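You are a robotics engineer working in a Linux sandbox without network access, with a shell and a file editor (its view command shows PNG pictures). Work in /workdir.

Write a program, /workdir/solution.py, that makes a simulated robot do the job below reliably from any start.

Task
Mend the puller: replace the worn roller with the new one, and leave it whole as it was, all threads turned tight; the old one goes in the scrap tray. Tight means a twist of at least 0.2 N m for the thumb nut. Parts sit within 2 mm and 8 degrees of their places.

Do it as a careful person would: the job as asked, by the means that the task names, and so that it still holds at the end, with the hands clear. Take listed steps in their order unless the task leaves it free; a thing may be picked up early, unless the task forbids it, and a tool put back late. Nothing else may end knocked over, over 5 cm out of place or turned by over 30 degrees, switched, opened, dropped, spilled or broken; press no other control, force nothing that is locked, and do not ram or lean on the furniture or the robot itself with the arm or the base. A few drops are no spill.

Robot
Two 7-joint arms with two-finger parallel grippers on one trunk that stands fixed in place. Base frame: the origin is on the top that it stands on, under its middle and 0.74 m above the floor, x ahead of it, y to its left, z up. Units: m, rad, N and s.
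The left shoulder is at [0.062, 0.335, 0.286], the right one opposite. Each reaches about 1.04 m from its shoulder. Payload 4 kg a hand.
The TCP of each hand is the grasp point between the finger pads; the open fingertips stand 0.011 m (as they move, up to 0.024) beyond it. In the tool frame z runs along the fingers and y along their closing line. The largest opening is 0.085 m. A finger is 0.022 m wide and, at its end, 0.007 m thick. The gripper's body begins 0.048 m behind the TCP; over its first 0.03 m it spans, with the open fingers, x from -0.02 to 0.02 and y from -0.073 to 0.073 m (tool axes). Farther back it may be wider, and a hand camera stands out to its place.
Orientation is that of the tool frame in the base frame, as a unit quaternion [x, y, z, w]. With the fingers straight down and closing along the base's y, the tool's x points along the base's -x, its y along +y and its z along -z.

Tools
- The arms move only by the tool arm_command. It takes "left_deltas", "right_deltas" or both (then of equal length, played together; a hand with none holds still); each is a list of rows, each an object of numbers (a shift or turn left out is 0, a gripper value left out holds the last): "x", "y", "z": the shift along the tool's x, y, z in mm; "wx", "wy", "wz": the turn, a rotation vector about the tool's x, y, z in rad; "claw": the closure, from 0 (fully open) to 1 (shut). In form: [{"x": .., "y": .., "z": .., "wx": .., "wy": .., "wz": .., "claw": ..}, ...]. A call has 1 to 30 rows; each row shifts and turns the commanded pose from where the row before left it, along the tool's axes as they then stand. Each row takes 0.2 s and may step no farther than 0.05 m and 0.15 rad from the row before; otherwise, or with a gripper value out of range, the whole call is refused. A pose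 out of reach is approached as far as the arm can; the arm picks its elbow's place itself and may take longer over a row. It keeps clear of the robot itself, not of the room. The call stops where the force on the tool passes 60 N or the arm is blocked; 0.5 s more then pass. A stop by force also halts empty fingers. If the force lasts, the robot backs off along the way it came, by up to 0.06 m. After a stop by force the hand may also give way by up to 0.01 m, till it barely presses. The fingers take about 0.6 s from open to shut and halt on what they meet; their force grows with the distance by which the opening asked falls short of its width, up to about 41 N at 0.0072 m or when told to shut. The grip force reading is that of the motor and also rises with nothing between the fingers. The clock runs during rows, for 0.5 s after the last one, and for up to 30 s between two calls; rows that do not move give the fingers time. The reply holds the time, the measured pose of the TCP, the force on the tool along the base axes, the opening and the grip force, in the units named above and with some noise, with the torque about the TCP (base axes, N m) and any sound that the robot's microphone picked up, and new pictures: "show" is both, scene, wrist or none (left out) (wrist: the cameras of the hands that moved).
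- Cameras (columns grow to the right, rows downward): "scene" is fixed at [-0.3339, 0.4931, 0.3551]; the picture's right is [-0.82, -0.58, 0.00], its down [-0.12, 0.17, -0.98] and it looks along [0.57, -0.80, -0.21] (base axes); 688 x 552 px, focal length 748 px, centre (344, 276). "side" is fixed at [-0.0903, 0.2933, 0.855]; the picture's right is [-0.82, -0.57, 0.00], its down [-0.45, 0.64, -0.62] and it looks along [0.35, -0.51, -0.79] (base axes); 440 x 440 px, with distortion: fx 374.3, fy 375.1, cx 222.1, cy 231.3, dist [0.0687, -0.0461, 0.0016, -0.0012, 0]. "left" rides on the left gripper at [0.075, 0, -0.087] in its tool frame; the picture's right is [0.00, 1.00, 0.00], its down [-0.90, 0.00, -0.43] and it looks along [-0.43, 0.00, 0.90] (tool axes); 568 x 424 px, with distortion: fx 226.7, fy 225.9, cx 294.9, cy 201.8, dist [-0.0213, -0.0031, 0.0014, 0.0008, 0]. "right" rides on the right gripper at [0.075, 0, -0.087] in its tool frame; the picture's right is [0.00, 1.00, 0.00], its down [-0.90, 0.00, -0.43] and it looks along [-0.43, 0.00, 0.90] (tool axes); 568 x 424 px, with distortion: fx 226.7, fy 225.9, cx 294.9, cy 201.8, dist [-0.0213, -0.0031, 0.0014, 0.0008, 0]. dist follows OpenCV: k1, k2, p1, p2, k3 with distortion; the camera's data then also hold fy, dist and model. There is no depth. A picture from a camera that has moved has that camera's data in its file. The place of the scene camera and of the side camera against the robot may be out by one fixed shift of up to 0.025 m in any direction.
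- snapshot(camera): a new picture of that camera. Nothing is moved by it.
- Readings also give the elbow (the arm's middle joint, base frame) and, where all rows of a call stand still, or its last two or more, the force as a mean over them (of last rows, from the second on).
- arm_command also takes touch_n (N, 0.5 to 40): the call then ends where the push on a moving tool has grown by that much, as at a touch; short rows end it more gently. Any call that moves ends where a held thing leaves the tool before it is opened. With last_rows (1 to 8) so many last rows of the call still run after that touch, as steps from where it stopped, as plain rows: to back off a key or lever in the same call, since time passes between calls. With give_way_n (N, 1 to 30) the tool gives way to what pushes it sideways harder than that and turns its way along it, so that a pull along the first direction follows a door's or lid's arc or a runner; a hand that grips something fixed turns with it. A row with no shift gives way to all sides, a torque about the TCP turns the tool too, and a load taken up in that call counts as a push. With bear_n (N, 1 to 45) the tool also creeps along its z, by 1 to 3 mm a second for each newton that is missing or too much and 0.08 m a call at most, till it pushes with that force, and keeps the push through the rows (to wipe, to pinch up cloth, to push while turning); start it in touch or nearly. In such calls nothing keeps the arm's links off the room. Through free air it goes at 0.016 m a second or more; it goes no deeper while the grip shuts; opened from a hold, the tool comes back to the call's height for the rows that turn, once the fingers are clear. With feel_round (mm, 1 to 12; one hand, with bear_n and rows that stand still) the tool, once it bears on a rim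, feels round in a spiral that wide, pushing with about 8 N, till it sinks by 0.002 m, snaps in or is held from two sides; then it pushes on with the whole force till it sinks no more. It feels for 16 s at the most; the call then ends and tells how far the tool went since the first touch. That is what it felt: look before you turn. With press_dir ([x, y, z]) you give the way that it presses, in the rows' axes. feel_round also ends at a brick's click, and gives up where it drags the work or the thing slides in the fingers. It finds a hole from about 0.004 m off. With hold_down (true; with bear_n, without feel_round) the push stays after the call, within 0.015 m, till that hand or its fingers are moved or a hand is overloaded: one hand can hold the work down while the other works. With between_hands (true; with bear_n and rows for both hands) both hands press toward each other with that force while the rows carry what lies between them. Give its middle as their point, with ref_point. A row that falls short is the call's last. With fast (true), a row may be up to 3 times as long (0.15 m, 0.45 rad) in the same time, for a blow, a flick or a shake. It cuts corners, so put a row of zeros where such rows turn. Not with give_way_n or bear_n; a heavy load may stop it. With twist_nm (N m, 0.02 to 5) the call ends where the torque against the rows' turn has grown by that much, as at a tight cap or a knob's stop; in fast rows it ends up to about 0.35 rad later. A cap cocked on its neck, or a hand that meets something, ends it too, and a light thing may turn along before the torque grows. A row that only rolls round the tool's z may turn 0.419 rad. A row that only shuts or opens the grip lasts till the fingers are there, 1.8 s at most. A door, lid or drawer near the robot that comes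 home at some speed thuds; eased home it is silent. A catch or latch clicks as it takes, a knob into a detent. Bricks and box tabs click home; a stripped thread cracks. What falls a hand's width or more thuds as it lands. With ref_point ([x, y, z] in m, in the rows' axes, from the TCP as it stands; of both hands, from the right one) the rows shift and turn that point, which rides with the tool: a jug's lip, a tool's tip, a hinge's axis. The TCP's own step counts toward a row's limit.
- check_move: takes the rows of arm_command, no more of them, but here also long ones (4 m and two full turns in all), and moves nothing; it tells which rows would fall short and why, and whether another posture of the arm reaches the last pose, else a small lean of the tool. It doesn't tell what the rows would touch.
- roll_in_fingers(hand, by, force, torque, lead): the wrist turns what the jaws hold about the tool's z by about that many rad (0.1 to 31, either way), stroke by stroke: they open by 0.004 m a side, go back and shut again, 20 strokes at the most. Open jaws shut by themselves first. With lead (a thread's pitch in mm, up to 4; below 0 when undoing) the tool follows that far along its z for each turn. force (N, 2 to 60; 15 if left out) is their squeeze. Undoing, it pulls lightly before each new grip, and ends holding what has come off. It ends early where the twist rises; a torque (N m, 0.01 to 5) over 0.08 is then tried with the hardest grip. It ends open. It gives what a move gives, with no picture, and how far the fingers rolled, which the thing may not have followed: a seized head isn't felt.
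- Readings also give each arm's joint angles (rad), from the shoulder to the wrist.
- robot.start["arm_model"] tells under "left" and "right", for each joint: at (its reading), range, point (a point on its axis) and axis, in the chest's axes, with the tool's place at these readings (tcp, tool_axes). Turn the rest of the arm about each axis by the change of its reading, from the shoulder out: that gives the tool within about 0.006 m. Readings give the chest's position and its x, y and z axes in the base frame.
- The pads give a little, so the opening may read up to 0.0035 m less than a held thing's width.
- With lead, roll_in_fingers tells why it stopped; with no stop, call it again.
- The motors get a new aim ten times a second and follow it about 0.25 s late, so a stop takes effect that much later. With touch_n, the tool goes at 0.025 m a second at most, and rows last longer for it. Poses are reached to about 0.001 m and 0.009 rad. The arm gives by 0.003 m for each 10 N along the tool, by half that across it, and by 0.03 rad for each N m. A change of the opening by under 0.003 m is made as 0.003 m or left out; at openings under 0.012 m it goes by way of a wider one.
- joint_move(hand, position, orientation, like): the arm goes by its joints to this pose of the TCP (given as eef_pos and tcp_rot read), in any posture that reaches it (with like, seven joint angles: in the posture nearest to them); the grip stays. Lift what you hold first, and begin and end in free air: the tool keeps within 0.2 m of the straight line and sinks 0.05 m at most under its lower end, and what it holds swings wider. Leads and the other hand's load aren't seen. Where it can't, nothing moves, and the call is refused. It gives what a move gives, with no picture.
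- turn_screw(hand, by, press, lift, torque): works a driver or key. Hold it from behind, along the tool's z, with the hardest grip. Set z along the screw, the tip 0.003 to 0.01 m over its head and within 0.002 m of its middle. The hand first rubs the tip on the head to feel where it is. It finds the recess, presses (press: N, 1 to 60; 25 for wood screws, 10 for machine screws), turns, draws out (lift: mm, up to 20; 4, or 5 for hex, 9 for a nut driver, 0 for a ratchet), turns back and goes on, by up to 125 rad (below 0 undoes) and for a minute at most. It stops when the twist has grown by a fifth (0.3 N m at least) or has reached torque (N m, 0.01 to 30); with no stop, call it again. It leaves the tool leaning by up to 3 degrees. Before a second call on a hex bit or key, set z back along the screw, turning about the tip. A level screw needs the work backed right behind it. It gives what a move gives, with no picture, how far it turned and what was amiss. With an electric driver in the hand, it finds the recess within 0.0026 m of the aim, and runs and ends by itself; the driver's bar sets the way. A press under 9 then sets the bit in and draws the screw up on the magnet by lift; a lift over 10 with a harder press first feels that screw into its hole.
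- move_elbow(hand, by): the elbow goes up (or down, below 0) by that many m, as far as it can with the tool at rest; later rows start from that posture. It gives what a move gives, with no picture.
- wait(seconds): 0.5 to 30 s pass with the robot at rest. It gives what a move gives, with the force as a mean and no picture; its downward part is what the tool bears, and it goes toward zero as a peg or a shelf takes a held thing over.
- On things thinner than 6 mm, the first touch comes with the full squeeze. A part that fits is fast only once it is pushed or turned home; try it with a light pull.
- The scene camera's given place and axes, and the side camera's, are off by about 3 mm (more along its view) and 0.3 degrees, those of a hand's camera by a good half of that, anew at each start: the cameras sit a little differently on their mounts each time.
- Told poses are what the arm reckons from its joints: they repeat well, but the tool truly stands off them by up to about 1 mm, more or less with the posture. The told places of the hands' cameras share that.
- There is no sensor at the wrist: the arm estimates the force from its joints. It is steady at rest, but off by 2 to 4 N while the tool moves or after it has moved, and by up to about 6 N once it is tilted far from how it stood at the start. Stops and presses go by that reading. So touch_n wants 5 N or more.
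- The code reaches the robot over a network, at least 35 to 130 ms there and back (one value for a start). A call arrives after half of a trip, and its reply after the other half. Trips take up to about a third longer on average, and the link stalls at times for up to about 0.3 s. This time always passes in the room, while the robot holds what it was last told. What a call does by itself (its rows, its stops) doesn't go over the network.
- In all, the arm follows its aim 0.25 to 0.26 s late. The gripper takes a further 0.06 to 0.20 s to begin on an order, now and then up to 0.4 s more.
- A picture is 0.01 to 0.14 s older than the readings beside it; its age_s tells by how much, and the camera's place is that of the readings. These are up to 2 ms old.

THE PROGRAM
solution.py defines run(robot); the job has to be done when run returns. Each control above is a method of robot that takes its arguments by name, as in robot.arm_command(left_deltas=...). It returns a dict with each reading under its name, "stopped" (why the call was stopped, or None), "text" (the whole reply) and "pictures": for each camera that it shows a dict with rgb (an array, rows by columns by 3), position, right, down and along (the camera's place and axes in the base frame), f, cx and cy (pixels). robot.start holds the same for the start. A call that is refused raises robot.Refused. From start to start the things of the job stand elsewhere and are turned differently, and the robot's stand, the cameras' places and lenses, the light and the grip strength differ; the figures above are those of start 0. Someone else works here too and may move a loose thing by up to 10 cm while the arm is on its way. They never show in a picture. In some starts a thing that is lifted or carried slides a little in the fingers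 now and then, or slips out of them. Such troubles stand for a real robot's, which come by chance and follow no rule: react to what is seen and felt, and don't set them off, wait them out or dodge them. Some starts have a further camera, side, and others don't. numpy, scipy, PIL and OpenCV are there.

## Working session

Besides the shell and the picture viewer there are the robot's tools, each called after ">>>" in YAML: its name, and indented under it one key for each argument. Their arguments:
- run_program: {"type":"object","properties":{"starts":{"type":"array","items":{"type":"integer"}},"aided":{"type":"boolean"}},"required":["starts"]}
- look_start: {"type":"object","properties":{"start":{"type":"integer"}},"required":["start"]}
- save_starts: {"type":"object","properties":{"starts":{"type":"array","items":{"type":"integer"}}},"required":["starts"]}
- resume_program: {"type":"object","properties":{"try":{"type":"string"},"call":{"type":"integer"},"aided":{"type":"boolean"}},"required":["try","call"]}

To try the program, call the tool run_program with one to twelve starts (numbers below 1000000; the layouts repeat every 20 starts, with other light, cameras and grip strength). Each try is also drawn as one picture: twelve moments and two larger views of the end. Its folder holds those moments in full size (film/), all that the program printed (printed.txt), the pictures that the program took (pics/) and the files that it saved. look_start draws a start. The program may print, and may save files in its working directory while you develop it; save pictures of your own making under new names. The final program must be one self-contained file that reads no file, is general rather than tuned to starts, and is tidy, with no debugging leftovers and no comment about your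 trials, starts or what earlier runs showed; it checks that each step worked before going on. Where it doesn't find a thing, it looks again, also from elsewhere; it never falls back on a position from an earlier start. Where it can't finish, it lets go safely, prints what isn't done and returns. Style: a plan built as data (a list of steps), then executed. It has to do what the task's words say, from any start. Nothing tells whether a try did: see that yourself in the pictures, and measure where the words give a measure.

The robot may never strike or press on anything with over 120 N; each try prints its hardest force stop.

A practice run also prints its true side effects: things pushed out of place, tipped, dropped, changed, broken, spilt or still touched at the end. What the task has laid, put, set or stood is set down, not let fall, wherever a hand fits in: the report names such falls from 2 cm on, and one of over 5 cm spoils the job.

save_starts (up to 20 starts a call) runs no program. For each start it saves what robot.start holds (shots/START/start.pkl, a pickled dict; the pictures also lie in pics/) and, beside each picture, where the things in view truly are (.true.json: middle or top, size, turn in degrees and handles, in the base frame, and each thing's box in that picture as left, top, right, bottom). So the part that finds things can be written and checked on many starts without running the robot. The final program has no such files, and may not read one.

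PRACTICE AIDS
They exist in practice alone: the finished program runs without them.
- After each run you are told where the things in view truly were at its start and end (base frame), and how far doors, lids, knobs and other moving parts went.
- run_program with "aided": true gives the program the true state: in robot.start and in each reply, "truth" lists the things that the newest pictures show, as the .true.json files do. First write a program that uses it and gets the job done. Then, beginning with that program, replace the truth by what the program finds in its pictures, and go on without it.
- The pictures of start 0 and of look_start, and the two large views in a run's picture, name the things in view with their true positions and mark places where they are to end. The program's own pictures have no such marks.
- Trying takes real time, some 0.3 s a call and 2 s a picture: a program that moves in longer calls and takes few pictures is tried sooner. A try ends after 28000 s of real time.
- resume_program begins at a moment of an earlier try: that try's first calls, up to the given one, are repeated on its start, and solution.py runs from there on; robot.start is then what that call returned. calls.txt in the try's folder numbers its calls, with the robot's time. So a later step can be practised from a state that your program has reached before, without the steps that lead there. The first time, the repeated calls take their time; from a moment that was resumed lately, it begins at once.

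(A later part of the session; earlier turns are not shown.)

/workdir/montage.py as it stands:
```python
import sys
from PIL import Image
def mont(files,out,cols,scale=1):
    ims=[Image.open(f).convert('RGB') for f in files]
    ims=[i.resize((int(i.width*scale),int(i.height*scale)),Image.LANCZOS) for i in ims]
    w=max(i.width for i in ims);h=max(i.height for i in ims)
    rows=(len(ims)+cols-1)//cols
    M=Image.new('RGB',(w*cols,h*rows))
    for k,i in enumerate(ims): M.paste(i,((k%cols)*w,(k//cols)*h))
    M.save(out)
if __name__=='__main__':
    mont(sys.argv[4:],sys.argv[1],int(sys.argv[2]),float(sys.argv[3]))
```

View /workdir/v/m1.png

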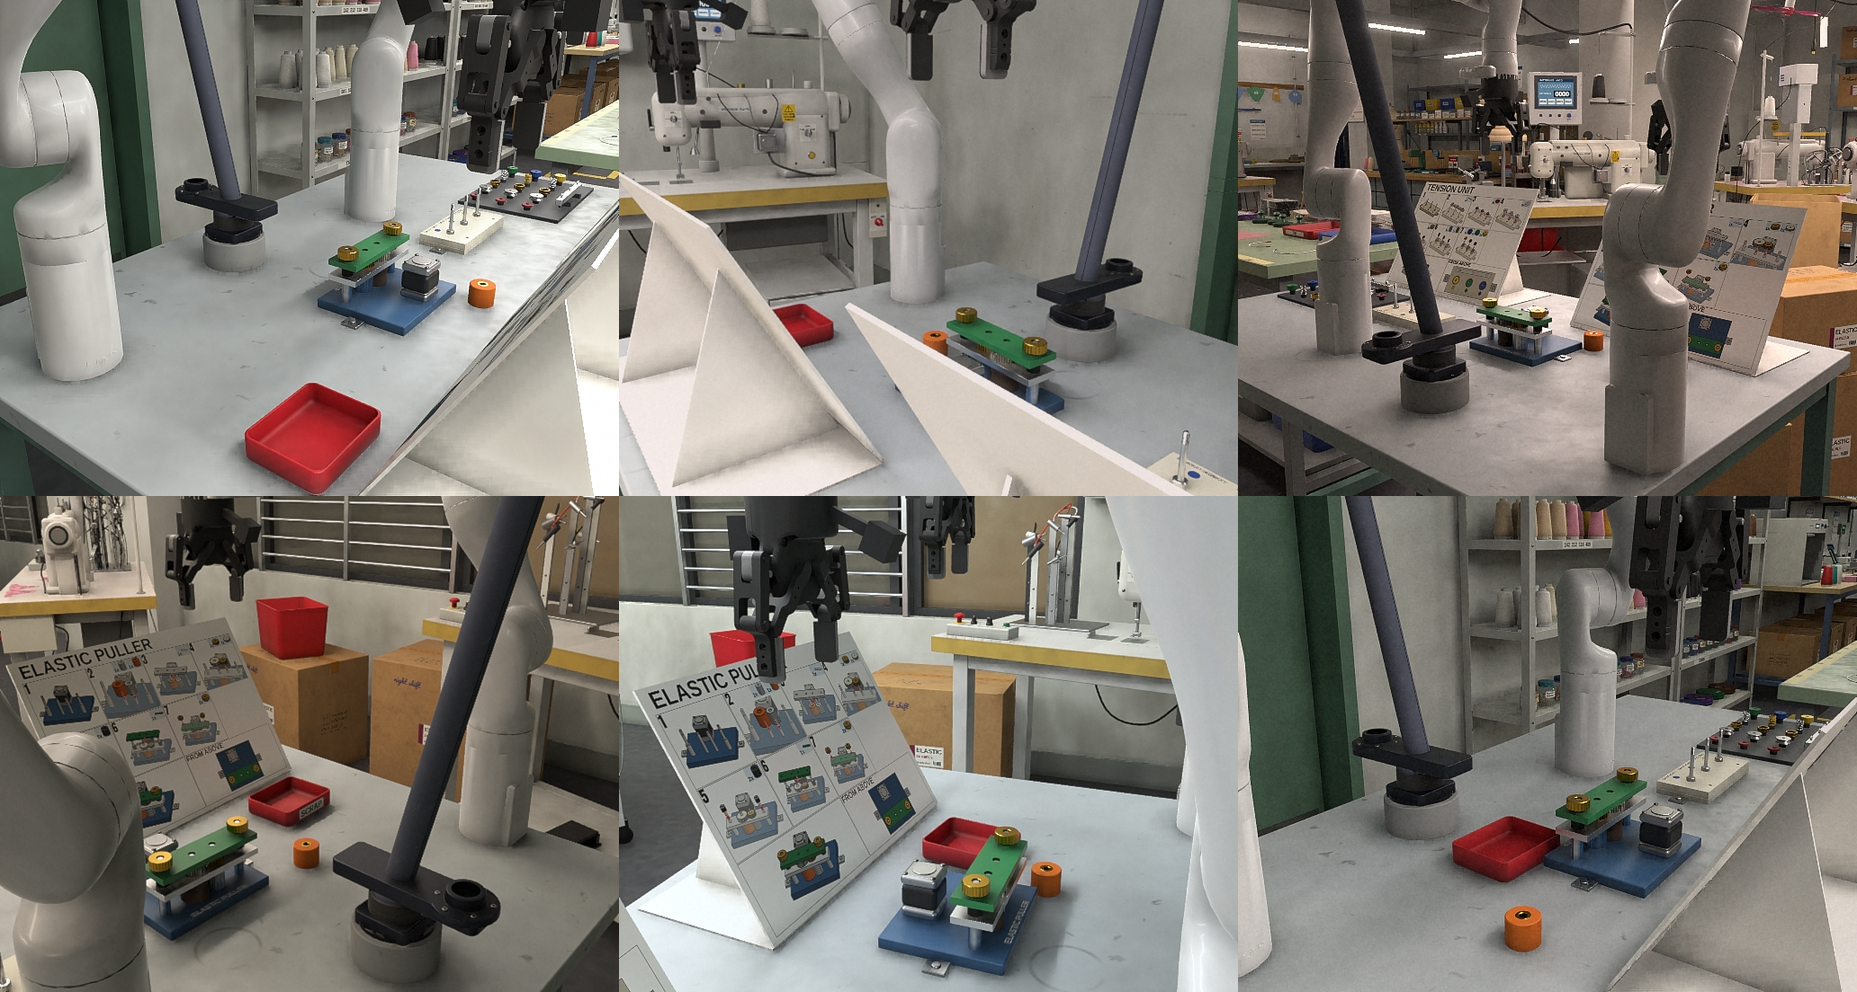

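View /workdir/v/m2.png

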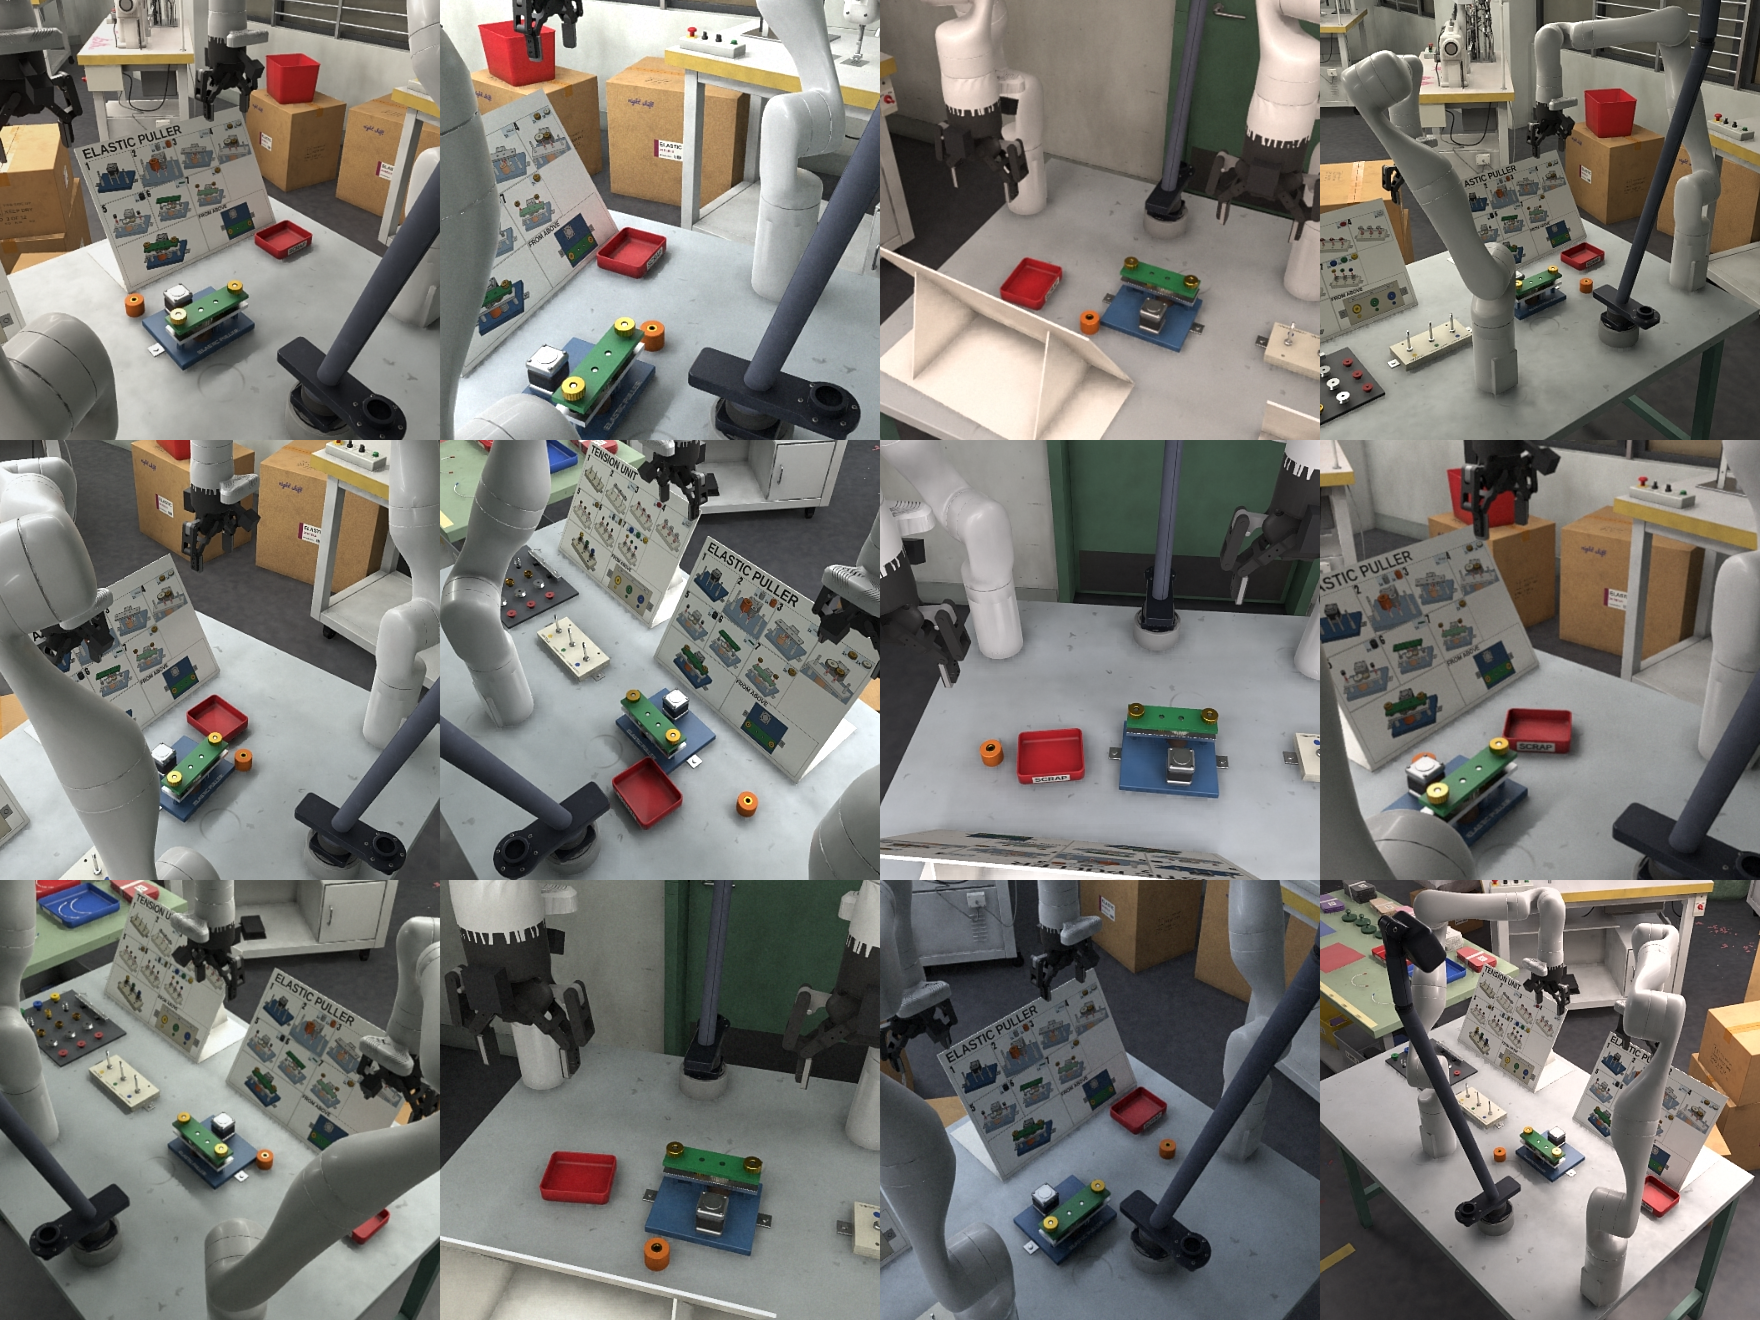

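```bash
cd /workdir; cat > lib0.py <<'E'
import numpy as np, pickle, json, cv2
from scipy.spatial.transform import Rotation as Rot
DOWN = Rot.from_quat([0,1,0,0]).as_matrix()
def down(yaw=0.0, pitch=0.0):
    return Rot.from_euler('z',yaw).as_matrix() @ DOWN @ Rot.from_euler('y',pitch).as_matrix()
class Arm:
    def __init__(s, robot, hand):
        s.r=robot; s.h=hand; s.take(robot.start); s.p=s.mp.copy(); s.R=s.mR.copy()
    def take(s, rep):
        s.rep=rep; s.mp=np.array(rep[s.h+'_eef_pos']); s.mR=Rot.from_quat(rep[s.h+'_tcp_rot']).as_matrix()
    def rows(s, p, R, step=0.04, turn=0.14, claw=None):
        rv=Rot.from_matrix(s.R.T@R).as_rotvec()
        n=max(1,int(np.ceil(np.linalg.norm(p-s.p)/step)),int(np.ceil(np.linalg.norm(rv)/turn)))
        out=[]
        for i in range(n):
            Ri=s.R@Rot.from_rotvec(rv*i/n).as_matrix()
            d=Ri.T@(p-s.p)/n*1000
            row=dict(x=d[0],y=d[1],z=d[2],wx=rv[0]/n,wy=rv[1]/n,wz=rv[2]/n)
            if claw is not None: row['claw']=claw
            out.append({k:float(v) for k,v in row.items()})
        return out
    def go(s,p,R=None,step=0.04,claw=None,still=0,**kw):
        p=np.array(p,float); R=s.R if R is None else R
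        rows=s.rows(p,R,step,claw=claw)+[{'x':0.0}]*still
        for i in range(0,len(rows),30):
            rep=s.r.arm_command(**{s.h+'_deltas':rows[i:i+30]},**kw)
        s.take(rep); s.p=p; s.R=R
        if rep['stopped']: s.p=s.mp.copy(); s.R=s.mR.copy()
        print(s.h,'go',np.round(p,4),'err mm',np.round((s.mp-p)*1000,2),'rot',np.round(Rot.from_matrix(s.mR@R.T).as_rotvec(),4),'F',rep[s.h+'_force'],'M',rep[s.h+'_moment'],'op',rep[s.h+'_opening'],'g',rep[s.h+'_grasp_force'],'q',rep[s.h+'_joint angles'],'stop',rep['stopped'],'t',rep['t'])
        return rep
E
cat lib0.py > solution.py; cat >> solution.py <<'E'
def run(robot):
    print([m for m in dir(robot) if not m.startswith('__')])
    L=Arm(robot,'left'); Rr=Arm(robot,'right')
    T={t['name']:t for t in robot.start['truth']}
    print(robot.start['truth'])
    c=np.array(T['gear cover']['centre'])
    Rr.go([0.40,-0.35,0.36],down(0))
    def snap():
        r=robot.snapshot(camera='left'); return r
    L.go([c[0]+0.03,c[1],0.30],down(0),still=2); r=snap(); print(r['text']); print(r.keys())
    L.go([c[0]+0.06,c[1]-0.05,0.25],down(0,-0.45),still=2); snap()
    L.go([c[0]+0.10,c[1]-0.05,0.25],down(0,-0.7),still=2); snap()
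    L.go([c[0]+0.10,c[1]-0.20,0.25],down(0,-0.7),still=2); snap()
    L.go([c[0],c[1],0.20],down(0),still=2); snap()
    L.go([c[0],c[1],0.12],down(0),still=2); snap()
    L.go([c[0],c[1]+0.06,0.11],down(0),still=2); snap()
    L.go([c[0],c[1]+0.06,0.12],down(-1.57),still=2); snap()
    L.go([c[0],c[1],0.12],down(-3.1),still=2); snap()
    L.go([c[0],c[1],0.2],down(-1.57),still=2); snap()
    L.go([c[0],c[1],0.2],down(0),still=2); snap()
    L.go([c[0]-0.05,c[1],0.15],down(0),still=2); snap()
    L.go([c[0]-0.05,c[1],0.05],down(0),still=2); snap()
    robot.snapshot(camera='scene')
E
```

```text
(no output)
```

>>> run_program:
  starts: [5]
  aided: true

```text
start 5: the program ran to its end; ended at 29 s after 28 calls; force stops 1, the hardest at 63 N; side effects: ef cover is still touched; ef nut1 is still touched; picture: runs/002_start5/film.png
truly, at the start (base frame, m): roller middle [0.249, -0.075, 0.015], turned 0.0 degrees; knurled wheel middle [0.29, 0.008, 0.029], turned -90.0 degrees; bearing plate middle [0.29, 0.025, 0.049], turned -90.0 degrees; gear cover middle [0.29, 0.025, 0.071], turned -90.0 degrees; spacer middle [0.29, 0.085, 0.06], turned -90.0 degrees; thumb nut middle [0.29, 0.085, 0.082], turned -90.0 degrees; thumb nut middle [0.29, -0.035, 0.082], turned -90.0 degrees; worn roller middle [0.29, 0.04, 0.029], turned -90.0 degrees; scrap top [0.36, -0.131, 0.004], turned -8.0 degrees; elastic puller leaflet middle [0.569, -0.067, 0.133], turned -94.0 degrees; scrap tray middle [0.36, -0.131, 0.014], turned -8.0 degrees; tension unit leaflet middle [0.579, 0.485, 0.133], turned -90.0 degrees
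truly, at the end (base frame, m): roller middle [0.249, -0.075, 0.015], turned 0.0 degrees; knurled wheel middle [0.29, 0.008, 0.029], turned -90.0 degrees; bearing plate middle [0.29, 0.025, 0.049], turned -90.0 degrees; large gear middle [0.29, 0.04, 0.058], turned -90.0 degrees; gear cover middle [0.29, 0.025, 0.071], turned -90.0 degrees; spacer middle [0.29, 0.085, 0.06], turned -90.0 degrees; thumb nut middle [0.29, 0.085, 0.082], turned -90.0 degrees; thumb nut middle [0.29, -0.035, 0.082], turned -95.0 degrees; worn roller middle [0.29, 0.04, 0.029], turned -90.0 degrees; scrap top [0.36, -0.131, 0.004], turned -8.0 degrees; scrap tray middle [0.36, -0.131, 0.014], turned -8.0 degrees; elastic puller leaflet middle [0.569, -0.067, 0.133], turned -94.0 degrees
 1.808, 0.752, 1.035, 1.482] stop None t 5.2
left go [ 0.39  -0.025  0.25 ] err mm [-0.1  0.1 -0.3] rot [-0.0012 -0.0023 -0.0026] F [0.0, -0.9, 0.7] M [-0.27, 0.13, -0.08] op 0.0853 g 0.1 q [0.829, 0.372, -0.506, 1.918, 1.086, 1.005, 1.18] stop None t 6.6
left go [ 0.39  -0.175  0.25 ] err mm [-0.4 -0.3 -0.4] rot [-0.0012 -0.0004 -0.0026] F [1.3, -0.6, 0.0] M [-0.23, 0.18, -0.09] op 0.0853 g 0.0 q [1.033, 0.668, -0.49, 1.422, 1.079, 1.241, 1.276] stop None t 8.4
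left go [0.29  0.025 0.2  ] err mm [ 0.5 -0.2  0.3] rot [0.    0.    0.002] F [-0.4, -0.4, -0.2] M [-0.09, -0.13, -0.06] op 0.0853 g 0.1 q [0.305, 0.426, -0.841, 1.854, 0.368, 1.026, 1.843] stop None t 10.6
left go [0.29  0.025 0.12 ] err mm [-0.1 -0.1 -0.3] rot [0.002 0.002 0.002] F [0.5, 0.2, 0.3] M [-0.2, 0.09, -0.06] op 0.0853 g 0.0 q [0.401, 0.557, -0.735, 1.976, 0.513, 0.805, 1.712] stop None t 12.2
left go [0.29  0.085 0.11 ] err mm [-0.5  0.1  0.1] rot [0.002 0.    0.002] F [-0.3, 0.0, 0.7] M [-0.11, -0.14, -0.01] op 0.0853 g 0.0 q [0.258, 0.497, -0.747, 2.131, 0.527, 0.703, 1.78] stop None t 13.6
left go [0.29  0.085 0.12 ] err mm [-0.3 -0.1 -0.5] rot [-0.0014  0.0014 -0.0036] F [0.2, -0.3, 0.2] M [-0.09, -0.09, 0.0] op 0.0853 g 0.0 q [-0.026, 0.766, -1.29, 2.114, 0.909, 1.002, 2.948] stop None t 17.0
left go [0.29  0.025 0.12 ] err mm [-2.  33.9 -0.4] rot [-6.200e-03 -1.000e-04  8.678e-01] F [0.4, 0.4, 0.6] M [-0.19, 0.03, -0.04] op 0.0853 g 0.1 q [0.197, 1.6, -2.103, 2.066, 1.333, 2.047, 3.063] stop None t 19.3
left go [0.29  0.025 0.2  ] err mm [-2.4 33.9 -0.6] rot [-0.0029 -0.0058  0.8677] F [0.0, -1.0, 0.1] M [0.04, -0.09, -0.07] op 0.0853 g 0.1 q [0.009, 1.065, -1.82, 1.939, 1.019, 1.6, 1.826] stop None t 22.5
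left go [0.29  0.025 0.2  ] err mm [-2.8 34.1 -0.8] rot [ 0.     -0.0083  0.8691] F [-1.7, -0.5, 0.3] M [0.02, -0.3, -0.07] op 0.0853 g 0.1 q [-0.047, 0.747, -1.511, 1.937, 0.798, 1.269, 0.532] stop None t 25.9
left go [0.24  0.025 0.15 ] err mm [14.7 -4.4 -0.5] rot [ 0.     -0.0083  0.8673] F [0.0, 0.6, -0.1] M [-0.19, -0.01, -0.1] op 0.0853 g 0.2 q [0.173, 0.791, -1.358, 1.983, 0.876, 1.143, 0.363] stop None t 27.3
left go [0.24  0.025 0.05 ] err mm [ 25.7 -12.3  28.3] rot [-0.0785 -0.0475  0.8757] F [-0.3, 3.8, 4.5] M [-0.25, -0.14, 0.02] op 0.0853 g 0.0 q [0.267, 0.859, -1.18, 2.108, 1.148, 0.942, 0.148] stop stopped in row 5 (left hand): the force on the tool passed its limit at 63 N (the readings are from after the stop); the commanded pose is now the measured one t 29.1
```

```bash
cd /workdir; ls -R runs/002_start5 | head -80; cat runs/002_start5/calls.txt | cut -c1-200 | head -40; head -c 5000 runs/002_start5/printed.txt
```

```text
runs/002_start5:
calls.txt
film
film.png
pics
printed.txt
solution.py

runs/002_start5/film:
00_0s.png
01_5s.png
02_5s.png
03_11s.png
04_17s.png
05_17s.png
06_23s.png
07_23s.png
08_29s.png
09_29s.png
10_29s.png
11_29s.png

runs/002_start5/pics:
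000_left.json
000_left.png
000_right.json
000_right.png
000_scene.json
000_scene.png
000_side.json
000_side.png
003_left.json
003_left.png
006_left.json
006_left.png
008_left.json
008_left.png
010_left.json
010_left.png
013_left.json
013_left.png
015_left.json
015_left.png
017_left.json
017_left.png
020_left.json
020_left.png
022_left.json
022_left.png
025_left.json
025_left.png
027_left.json
027_left.png
029_left.json
029_left.png
032_left.json
032_left.png
033_scene.json
033_scene.png
1 1.4 s arm_command
2 3.4 s arm_command
3 3.4 s snapshot
4 5.2 s arm_command
5 5.2 s snapshot
6 6.6 s arm_command
7 6.6 s snapshot
8 8.4 s arm_command
9 8.4 s snapshot
10 10.6 s arm_command
11 10.6 s snapshot
12 12.2 s arm_command
13 12.3 s snapshot
14 13.6 s arm_command
15 13.7 s snapshot
16 17.0 s arm_command
17 17.1 s snapshot
18 19.3 s arm_command
19 19.4 s snapshot
20 22.5 s arm_command
21 22.6 s snapshot
22 25.9 s arm_command
23 26.0 s snapshot
24 27.3 s arm_command
25 27.4 s snapshot
26 29.1 s arm_command
27 29.1 s snapshot
28 29.2 s snapshot
['Refused', '_answer', '_n', 'start']
[{'name': 'roller', 'centre': [0.249, -0.075, 0.015], 'size': [0.036, 0.036, 0.03], 'yaw': 0.0, 'tilt': 0, 'foot_top_z': [0.0, 0.03]}, {'name': 'knurled wheel', 'centre': [0.29, 0.008, 0.029], 'size': [0.026, 0.025, 0.03], 'yaw': -90.0, 'tilt': 0, 'foot_top_z': [0.014, 0.044]}, {'name': 'bearing plate', 'centre': [0.29, 0.025, 0.049], 'size': [0.148, 0.044, 0.008], 'yaw': -90.0, 'tilt': 0, 'foot_top_z': [0.045, 0.053]}, {'name': 'gear cover', 'centre': [0.29, 0.025, 0.071], 'size': [0.148, 0.044, 0.008], 'yaw': -90.0, 'tilt': 0, 'foot_top_z': [0.067, 0.075]}, {'name': 'spacer', 'centre': [0.29, 0.085, 0.06], 'size': [0.016, 0.015, 0.014], 'yaw': -90.0, 'tilt': 0, 'foot_top_z': [0.053, 0.067]}, {'name': 'thumb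 nut', 'centre': [0.29, 0.085, 0.082], 'size': [0.027, 0.026, 0.015], 'yaw': -90.0, 'tilt': 0, 'foot_top_z': [0.075, 0.09]}, {'name': 'thumb nut', 'centre': [0.29, -0.035, 0.082], 'size': [0.027, 0.026, 0.015], 'yaw': -90.0, 'tilt': 0, 'foot_top_z': [0.075, 0.09]}, {'name': 'worn roller', 'centre': [0.29, 0.04, 0.029], 'size': [0.036, 0.036, 0.03], 'yaw': -90.0, 'tilt': 0, 'foot_top_z': [0.014, 0.044]}, {'name': 'scrap', 'top': [0.36, -0.131, 0.004], 'size': [0.104, 0.084], 'yaw': -8.0}, {'name': 'elastic puller leaflet', 'centre': [0.569, -0.067, 0.133], 'size': [0.42, 0.193, 0.265], 'yaw': -94.0, 'tilt': 0, 'foot_top_z': [0.0, 0.265]}, {'name': 'scrap tray', 'centre': [0.36, -0.131, 0.014], 'size': [0.11, 0.09, 0.028], 'yaw': -8.0, 'tilt': 0, 'foot_top_z': [0.0, 0.028]}, {'name': 'tension unit leaflet', 'centre': [0.579, 0.485, 0.133], 'size': [0.42, 0.193, 0.265], 'yaw': -90.0, 'tilt': 0, 'foot_top_z': [0.0, 0.265]}]
right go [ 0.4  -0.35  0.36] err mm [-0.1  0.   0.2] rot [ 0.006 -0.002  0.   ] F [-3.4, 1.9, 1.2] M [-0.38, -0.47, -0.06] op 0.0853 g 0.0 q [-0.937, 0.154, -1.007, 1.595, 0.126, 1.463, 3.065] stop None t 1.4
left go [0.32  0.025 0.3  ] err mm [-0.3  0.3 -0.2] rot [0. 0. 0.] F [-0.1, 0.5, 0.8] M [-0.19, -0.12, -0.05] op 0.0853 g 0.0 q [0.312, 0.318, -0.742, 1.592, 0.22, 1.318, 2.058] stop None t 3.4
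taken
dict_keys(['stopped', 'text', 'taken', 'truth', 'pictures'])
left go [ 0.35  -0.025  0.25 ] err mm [ 0.  -0.3 -0.5] rot [ 0.0019 -0.0016  0.0004] F [0.7, 0.5, 0.5] M [-0.32, 0.05, -0.1] op 0.0853 g 0.1 q [0.693, 0.351, -0.613, 1.808, 0.752, 1.035, 1.482] stop None t 5.2
left go [ 0.39  -0.025  0.25 ] err mm [-0.1  0.1 -0.3] rot [-0.0012 -0.0023 -0.0026] F [0.0, -0.9, 0.7] M [-0.27, 0.13, -0.08] op 0.0853 g 0.1 q [0.829, 0.372, -0.506, 1.918, 1.086, 1.005, 1.18] stop None t 6.6
left go [ 0.39  -0.175  0.25 ] err mm [-0.4 -0.3 -0.4] rot [-0.0012 -0.0004 -0.0026] F [1.3, -0.6, 0.0] M [-0.23, 0.18, -0.09] op 0.0853 g 0.0 q [1.033, 0.668, -0.49, 1.422, 1.079, 1.241, 1.276] stop None t 8.4
left go [0.29  0.025 0.2  ] err mm [ 0.5 -0.2  0.3] rot [0.    0.    0.002] F [-0.4, -0.4, -0.2] M [-0.09, -0.13, -0.06] op 0.0853 g 0.1 q [0.305, 0.426, -0.841, 1.854, 0.368, 1.026, 1.843] stop None t 10.6
left go [0.29  0.025 0.12 ] err mm [-0.1 -0.1 -0.3] rot [0.002 0.002 0.002] F [0.5, 0.2, 0.3] M [-0.2, 0.09, -0.06] op 0.0853 g 0.0 q [0.401, 0.557, -0.735, 1.976, 0.513, 0.805, 1.712] stop None t 12.2
left go [0.29  0.085 0.11 ] err mm [-0.5  0.1  0.1] rot [0.002 0.    0.002] F [-0.3, 0.0, 0.7] M [-0.11, -0.14, -0.01] op 0.0853 g 0.0 q [0.258, 0.497, -0.747, 2.131, 0.527, 0.703, 1.78] stop None t 13.6
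left go [0.29  0.085 0.12 ] err mm [-0.3 -0.1 -0.5] rot [-0.0014  0.0014 -0.0036] F [0.2, -0.3, 0.2] M [-0.09, -0.09, 0.0] op 0.0853 g 0.0 q [-0.026, 0.766, -1.29, 2.114, 0.909, 1.002, 2.948] stop None t 17.0
left go [0.29  0.025 0.12 ] err mm [-2.  33.9 -0.4] rot [-6.200e-03 -1.000e-04  8.678e-01] F [0.4, 0.4, 0.6] M [-0.19, 0.03, -0.04] op 0.0853 g 0.1 q [0.197, 1.6, -2.103, 2.066, 1.333, 2.047, 3.063] stop None t 19.3
left go [0.29  0.025 0.2  ] err mm [-2.4 33.9 -0.6] rot [-0.0029 -0.0058  0.8677] F [0.0, -1.0, 0.1] M [0.04, -0.09, -0.07] op 0.0853 g 0.1 q [0.009, 1.065, -1.82, 1.939, 1.019, 1.6, 1.826] stop None t 22.5
left go [0.29  0.025 0.2  ] err mm [-2.8 34.1 -0.8] rot [ 0.     -0.0083  0.8691] F [-1.7, -0.5, 0.3] M [0.02, -0.3, -0.07] op 0.0853 g 0.1 q [-0.047, 0.747, -1.511, 1.937, 0.798, 1.269, 0.532] stop None t 25.9
left go [0.24  0.025 0.15 ] err mm [14.7 -4.4 -0.5] rot [ 0.     -0.0083  0.8673] F [0.0, 0.6, -0.1] M [-0.19, -0.01, -0.1] op 0.0853 g 0.2 q [0.173, 0.791, -1.358, 1.983, 0.876, 1.143, 0.363] stop None t 27.3
left go [0.24  0.025 0.05 ] err mm [ 25.7 -12.3  28.3] rot [-0.0785 -0.0475  0.8757] F [-0.3, 3.8, 4.5] M [-0.25, -0.14, 0.02] op 0.0853 g 0.0 q [0.267, 0.859, -1.18, 2.108, 1.148, 0.942, 0.148] stop stopped in row 5 (left hand): the force on the tool passed its limit at 63 N (the readings are from after the stop); the commanded pose is now the measured one t 29.1
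```

```bash
cd /workdir; P=runs/002_start5/pics; python3 montage.py v/a.png 2 1.7 $P/{008,010}_left.png; python3 montage.py v/b.png 3 1.15 $P/{003,013,015,017,020,022}_left.png
```

```text
(no output)
```

View /workdir/v/a.png

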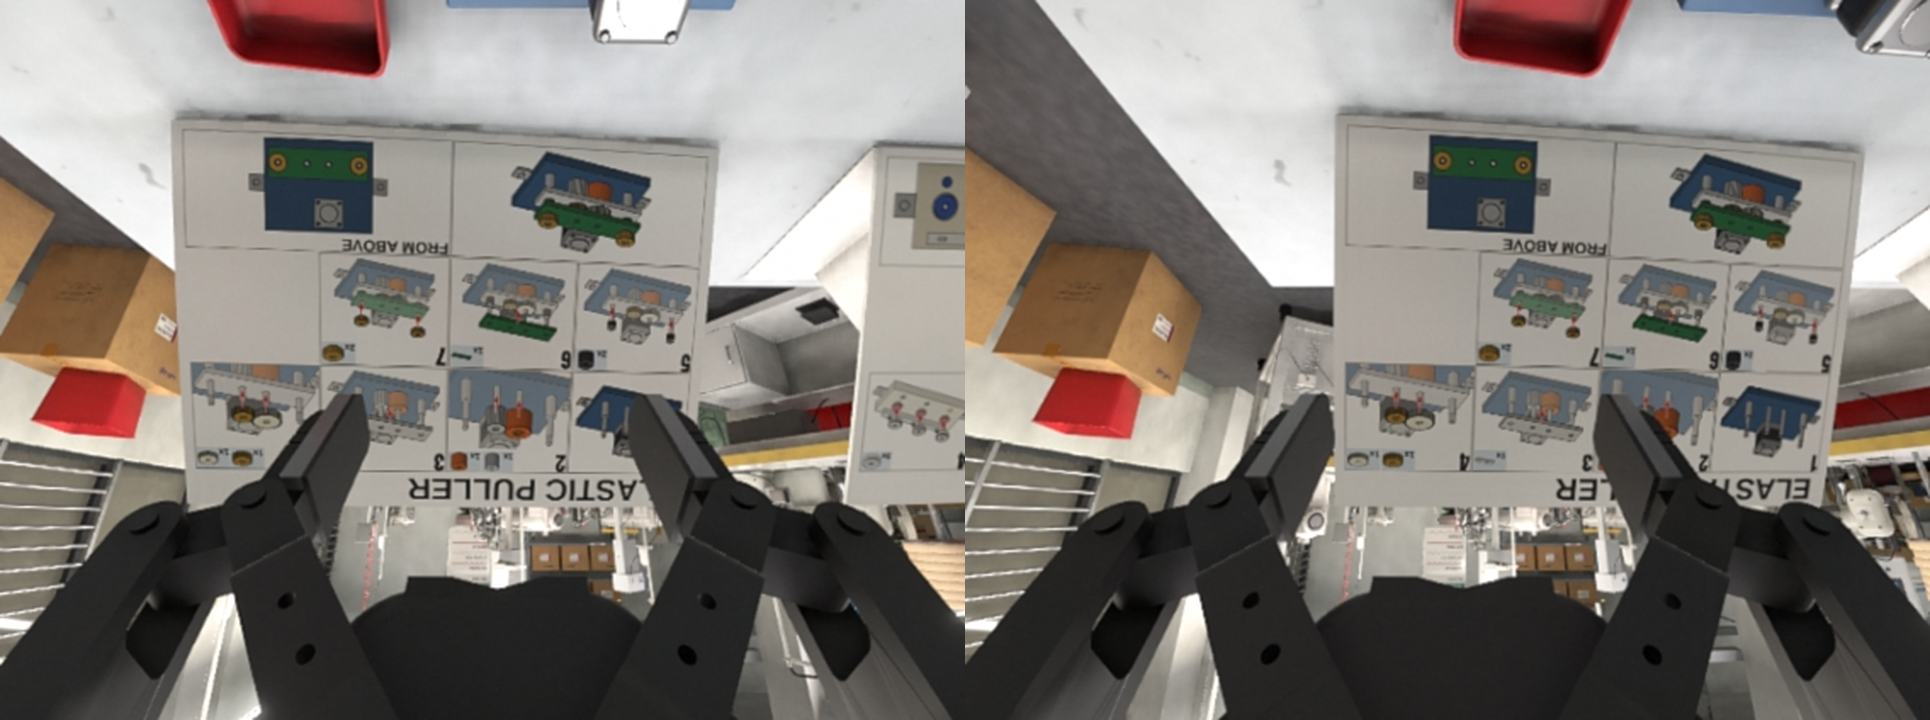

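View /workdir/v/b.png

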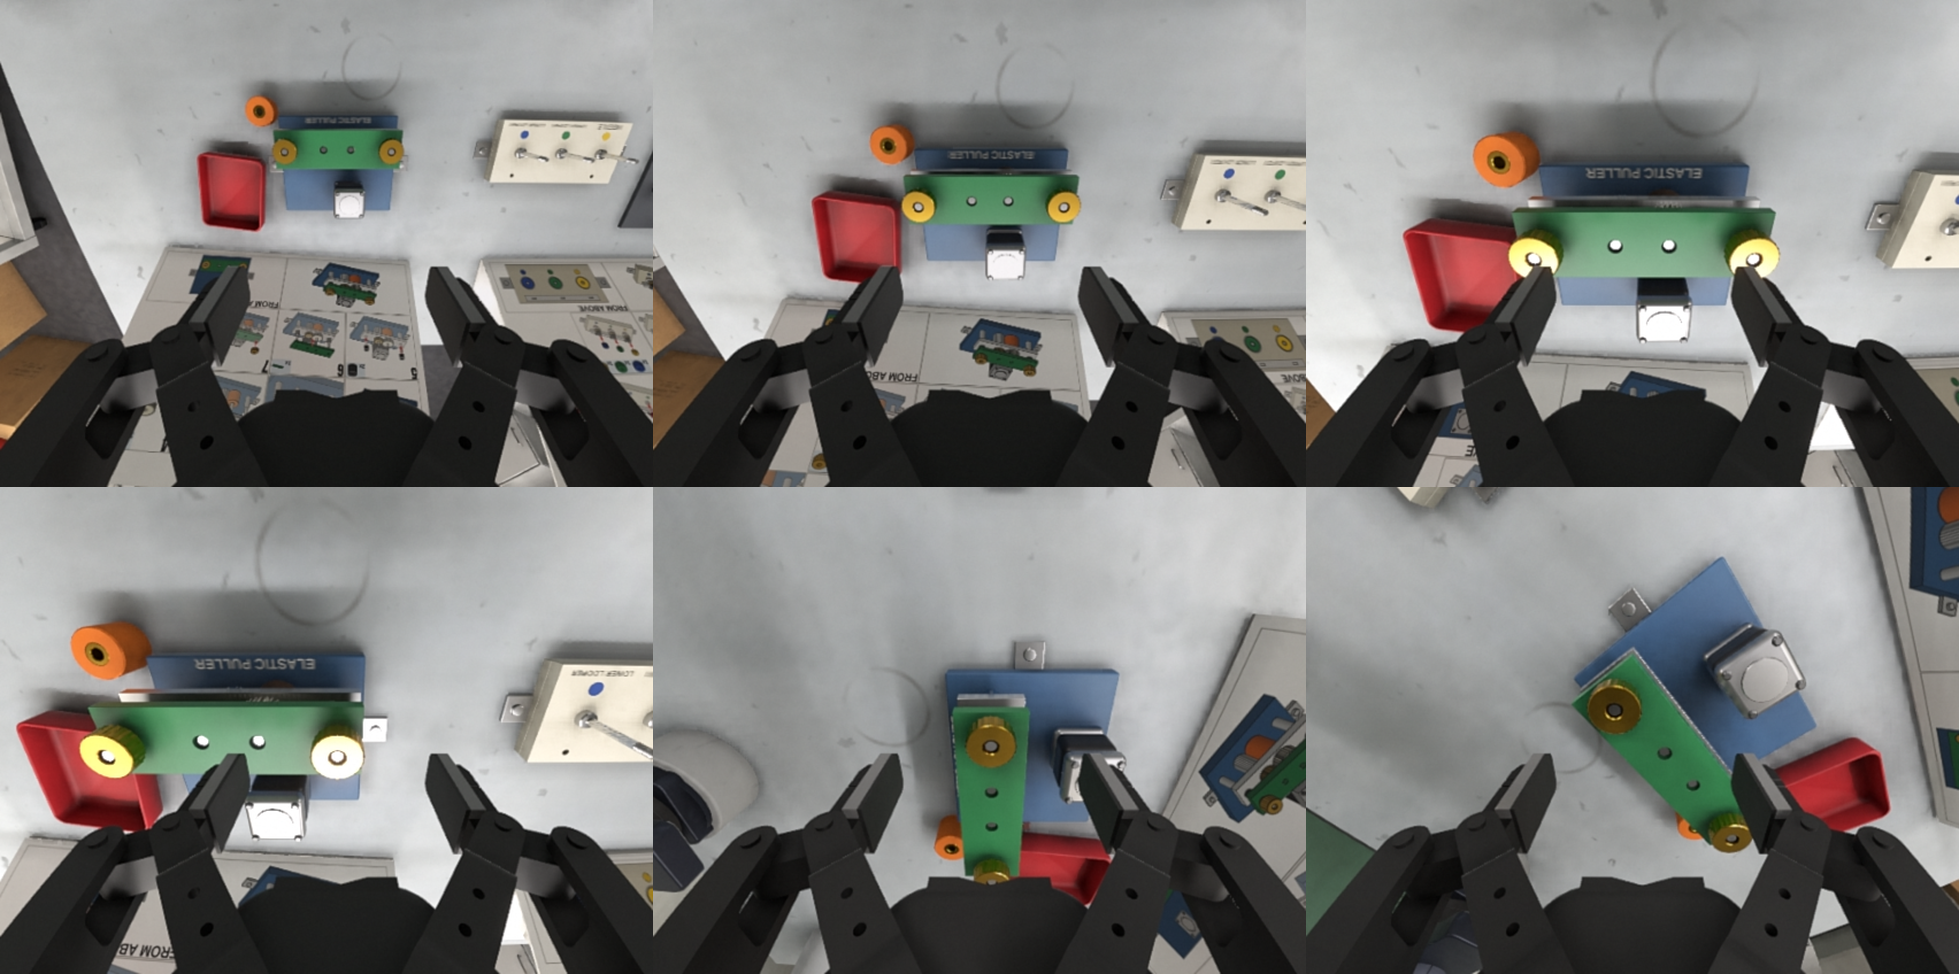

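```bash
cd /workdir; cat > lib0.py <<'E'
import numpy as np, pickle, json, cv2
from scipy.spatial.transform import Rotation as Rot
np.set_printoptions(suppress=True,linewidth=200)
DOWN = Rot.from_quat([0,1,0,0]).as_matrix()
def down(yaw=0.0, pitch=0.0):
    return Rot.from_euler('z',yaw).as_matrix() @ DOWN @ Rot.from_euler('y',pitch).as_matrix()
Y=np.pi/2
LOG=[]
class Arm:
    def __init__(s, robot, hand):
        s.r=robot; s.h=hand
        s.take(robot.start if hand+'_eef_pos' in robot.start else robot.wait(seconds=0.5))
    def take(s, rep):
        s.rep=rep; s.p=np.array(rep[s.h+'_eef_pos']); s.R=Rot.from_quat(rep[s.h+'_tcp_rot']).as_matrix(); return rep
    def rows(s, p, R, step=0.04, turn=0.14, claw=None):
        rv=Rot.from_matrix(s.R.T@R).as_rotvec()
        n=max(1,int(np.ceil(np.linalg.norm(p-s.p)/step)),int(np.ceil(np.linalg.norm(rv)/turn)))
        out=[]
        for i in range(n):
            Ri=s.R@Rot.from_rotvec(rv*i/n).as_matrix()
            d=Ri.T@(p-s.p)/n*1000
            row=dict(x=d[0],y=d[1],z=d[2],wx=rv[0]/n,wy=rv[1]/n,wz=rv[2]/n)
            if claw is not None: row['claw']=claw
            out.append({k:float(v) for k,v in row.items()})
        return out
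    def say(s,tag,p=None,R=None):
        rep=s.rep
        e='' if p is None else f"err {np.round((s.p-p)*1000,2)} rot {np.round(Rot.from_matrix(s.R@R.T).as_rotvec()*1000,1)}"
        print(s.h[0],tag,np.round(s.p,4),e,'F',rep[s.h+'_force'],'M',rep[s.h+'_moment'],'op',rep[s.h+'_opening'],'g',rep[s.h+'_grasp_force'],'q7',rep[s.h+'_joint angles'][6],'stop',rep['stopped'],'t',rep['t'])
    def go(s,p,R=None,step=0.04,claw=None,still=0,quiet=False,**kw):
        p=np.array(p,float); R=s.R if R is None else R
        rows=s.rows(p,R,step,claw=claw)+[{'x':0.0}]*still
        for i in range(0,len(rows),30):
            rep=s.r.arm_command(**{s.h+'_deltas':rows[i:i+30]},**kw)
        s.take(rep)
        if not quiet: s.say('go',p,R)
        return rep
    def fine(s,p,R,**kw):
        s.go(p,R,quiet=True,**kw)
        for i in range(3):
            if np.linalg.norm(s.p-p)<0.00025 and Rot.from_matrix(s.R@R.T).magnitude()<0.003: break
            s.go(p,R,quiet=True)
        s.say(f'fine{i}',np.array(p),R)
    def claw(s,c):
        s.take(s.r.arm_command(**{s.h+'_deltas':[{'claw':float(c)}]})); s.say(f'claw{c:.3f}')
    def snap(s,tag):
        r=s.r.snapshot(camera=s.h); pic=dict(r['pictures'][s.h]); pic.update(tag=tag,p=s.p,R=s.R,truth=r.get('truth'),rep={k:v for k,v in s.rep.items() if k!='pictures'}); LOG.append(pic)
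        return r
def dump(name='log.pkl'): pickle.dump(LOG,open(name,'wb'))
def extra(rep):
    print('   TEXT:',' | '.join(l for l in rep['text'].split('\n') if not l.startswith(('left_','right_','chest','t:'))), [k for k in rep if not k.startswith(('left_','right_','chest'))])
E
cat lib0.py > solution.py; cat >> solution.py <<'E'
def run(robot):
    L=Arm(robot,'left')
    T={t['name']:t for t in robot.start['truth']}
    c=np.array(T['gear cover']['centre'])
    L.go([c[0],c[1],0.25],down(Y),still=2); extra(L.rep); L.snap('hi')
    for cl in (0.1,0.2,0.3,0.4,0.5,0.6,0.7,0.8,0.9,1.0,0.0): L.claw(cl)
    p=np.array([c[0],c[1],0.13])
    for i in range(4): L.go(p,down(Y))
    for d in ([.0002,0,0],[.0004,0,0],[.0006,0,0],[.0006,.0002,0],[.0006,.0004,0],[0,0,0],[0,0,0]): L.go(p+d,down(Y))
    for y in (0,45,90,135,180):
        L.fine(p,down(np.radians(y))); L.snap(f'cal{y}')
    L.fine(p,down(Y))
    n=np.array([c[0],c[1]-0.06,0.13])
    L.fine(n,down(Y),claw=0.5); L.snap('nut_above')
    n[2]=0.101
    L.fine(n,down(Y),step=0.01); L.snap('nut_around')
    L.claw(1.0); L.snap('nut_grip')
    for k in range(3):
        r=robot.roll_in_fingers(hand='left',by=-6.28,force=40,lead=-1.25,torque=1.0); L.take(r); L.say('roll',n,down(Y)); extra(r)
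        r=L.snap('rolled'); print([t for t in r['truth'] if 'nut' in t['name']])
        if L.rep['left_opening']<0.029: break
    dump()
E
```

```text
(no output)
```

>>> run_program:
  starts: [5]
  aided: true

```text
start 5: the program ran to its end; ended at 163 s after 71 calls; force stops 0; side effects: none; picture: runs/003_start5/film.png
truly, at the start (base frame, m): roller middle [0.249, -0.075, 0.015], turned 0.0 degrees; knurled wheel middle [0.29, 0.008, 0.029], turned -90.0 degrees; bearing plate middle [0.29, 0.025, 0.049], turned -90.0 degrees; gear cover middle [0.29, 0.025, 0.071], turned -90.0 degrees; spacer middle [0.29, 0.085, 0.06], turned -90.0 degrees; thumb nut middle [0.29, 0.085, 0.082], turned -90.0 degrees; thumb nut middle [0.29, -0.035, 0.082], turned -90.0 degrees; worn roller middle [0.29, 0.04, 0.029], turned -90.0 degrees; scrap top [0.36, -0.131, 0.004], turned -8.0 degrees; elastic puller leaflet middle [0.569, -0.067, 0.133], turned -94.0 degrees; scrap tray middle [0.36, -0.131, 0.014], turned -8.0 degrees; tension unit leaflet middle [0.579, 0.485, 0.133], turned -90.0 degrees
truly, at the end (base frame, m): roller middle [0.249, -0.075, 0.015], turned 0.0 degrees; knurled wheel middle [0.29, 0.008, 0.029], turned -90.0 degrees; bearing plate middle [0.29, 0.025, 0.049], turned -90.0 degrees; large gear middle [0.29, 0.04, 0.058], turned -90.0 degrees; gear cover middle [0.29, 0.025, 0.071], turned -90.0 degrees; spacer middle [0.29, 0.085, 0.06], turned -90.0 degrees; thumb nut middle [0.29, 0.085, 0.082], turned -90.0 degrees; thumb nut middle [0.29, -0.035, 0.086], turned -91.0 degrees; worn roller middle [0.29, 0.04, 0.029], turned -90.0 degrees; scrap top [0.36, -0.131, 0.004], turned -8.0 degrees; scrap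 tray middle [0.36, -0.131, 0.014], turned -8.0 degrees; elastic puller leaflet middle [0.569, -0.067, 0.133], turned -94.0 degrees
 0.1 q7 -0.258 stop None t 40.9
l fine2 [0.2899 0.0254 0.1299] err [-0.1  0.4 -0.1] rot [ 2. -0. -6.] F [-0.5, 0.4, 1.1] M [-0.17, -0.22, -0.22] op 0.0848 g 0.0 q7 -0.923 stop None t 45.2
l fine2 [0.29   0.0252 0.1302] err [0.  0.2 0.2] rot [-1.4  4.2  2.8] F [-0.8, -0.6, 1.0] M [-0.06, -0.1, -0.04] op 0.0848 g 0.2 q7 0.387 stop None t 50.5
l fine2 [ 0.2895 -0.0349  0.1291] err [-0.5  0.1 -0.9] rot [ 1.4 -4.2  5.7] F [1.0, -0.4, 1.0] M [-0.07, 0.11, -0.05] op 0.0424 g 0.1 q7 0.29 stop None t 54.2
l fine2 [ 0.2908 -0.035   0.1007] err [ 0.8 -0.  -0.3] rot [ 1.4 -1.4  7.1] F [-0.5, -0.8, 0.0] M [-0.03, -0.2, 0.0] op 0.0424 g 0.1 q7 0.267 stop None t 57.6
l claw1.000 [ 0.2895 -0.0352  0.1006]  F [-2.9, -0.3, 1.9] M [-0.17, -0.02, 0.01] op 0.0256 g 42.8 q7 0.269 stop None t 58.8
l roll [ 0.2899 -0.035   0.1019] err [-0.1 -0.   0.9] rot [   -8.9     0.  -3141.6] F [0.8, -0.5, -1.0] M [-0.07, -0.05, -0.12] op 0.0389 g 0.1 q7 -2.093 stop None t 87.2
   TEXT: fingers rolled: -6.283 | strokes: 3 ['stopped', 'text', 't', 'fingers rolled', 'strokes', 'truth', 'pictures']
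[{'name': 'thumb nut', 'centre': [0.29, 0.085, 0.082], 'size': [0.027, 0.026, 0.015], 'yaw': -90.0, 'tilt': 0, 'foot_top_z': [0.075, 0.09]}, {'name': 'thumb nut', 'centre': [0.29, -0.035, 0.084], 'size': [0.027, 0.026, 0.015], 'yaw': -90.0, 'tilt': 0, 'foot_top_z': [0.076, 0.091]}]
l roll [ 0.2899 -0.0353  0.103 ] err [-0.1 -0.3  2. ] rot [   4.4   -0.  3135.9] F [0.1, -0.6, 0.1] M [0.01, -0.12, -0.02] op 0.0389 g 0.0 q7 -2.098 stop None t 125.2
   TEXT: fingers rolled: -6.283 | strokes: 3 ['stopped', 'text', 't', 'fingers rolled', 'strokes', 'truth', 'pictures']
[{'name': 'thumb nut', 'centre': [0.29, 0.085, 0.082], 'size': [0.027, 0.026, 0.015], 'yaw': -90.0, 'tilt': 0, 'foot_top_z': [0.075, 0.09]}, {'name': 'thumb nut', 'centre': [0.29, -0.035, 0.085], 'size': [0.027, 0.026, 0.015], 'yaw': -91.0, 'tilt': 0, 'foot_top_z': [0.077, 0.092]}]
l roll [ 0.2898 -0.0351  0.1041] err [-0.2 -0.1  3.1] rot [   2.2    6.6 3134.5] F [0.4, 0.0, 0.6] M [-0.18, -0.01, -0.04] op 0.0389 g 0.1 q7 -2.084 stop None t 163.1
   TEXT: fingers rolled: -6.283 | strokes: 3 ['stopped', 'text', 't', 'fingers rolled', 'strokes', 'truth', 'pictures']
[{'name': 'thumb nut', 'centre': [0.29, 0.085, 0.082], 'size': [0.027, 0.026, 0.015], 'yaw': -90.0, 'tilt': 0, 'foot_top_z': [0.075, 0.09]}, {'name': 'thumb nut', 'centre': [0.29, -0.035, 0.086], 'size': [0.027, 0.026, 0.015], 'yaw': -91.0, 'tilt': 0, 'foot_top_z': [0.079, 0.094]}]
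```

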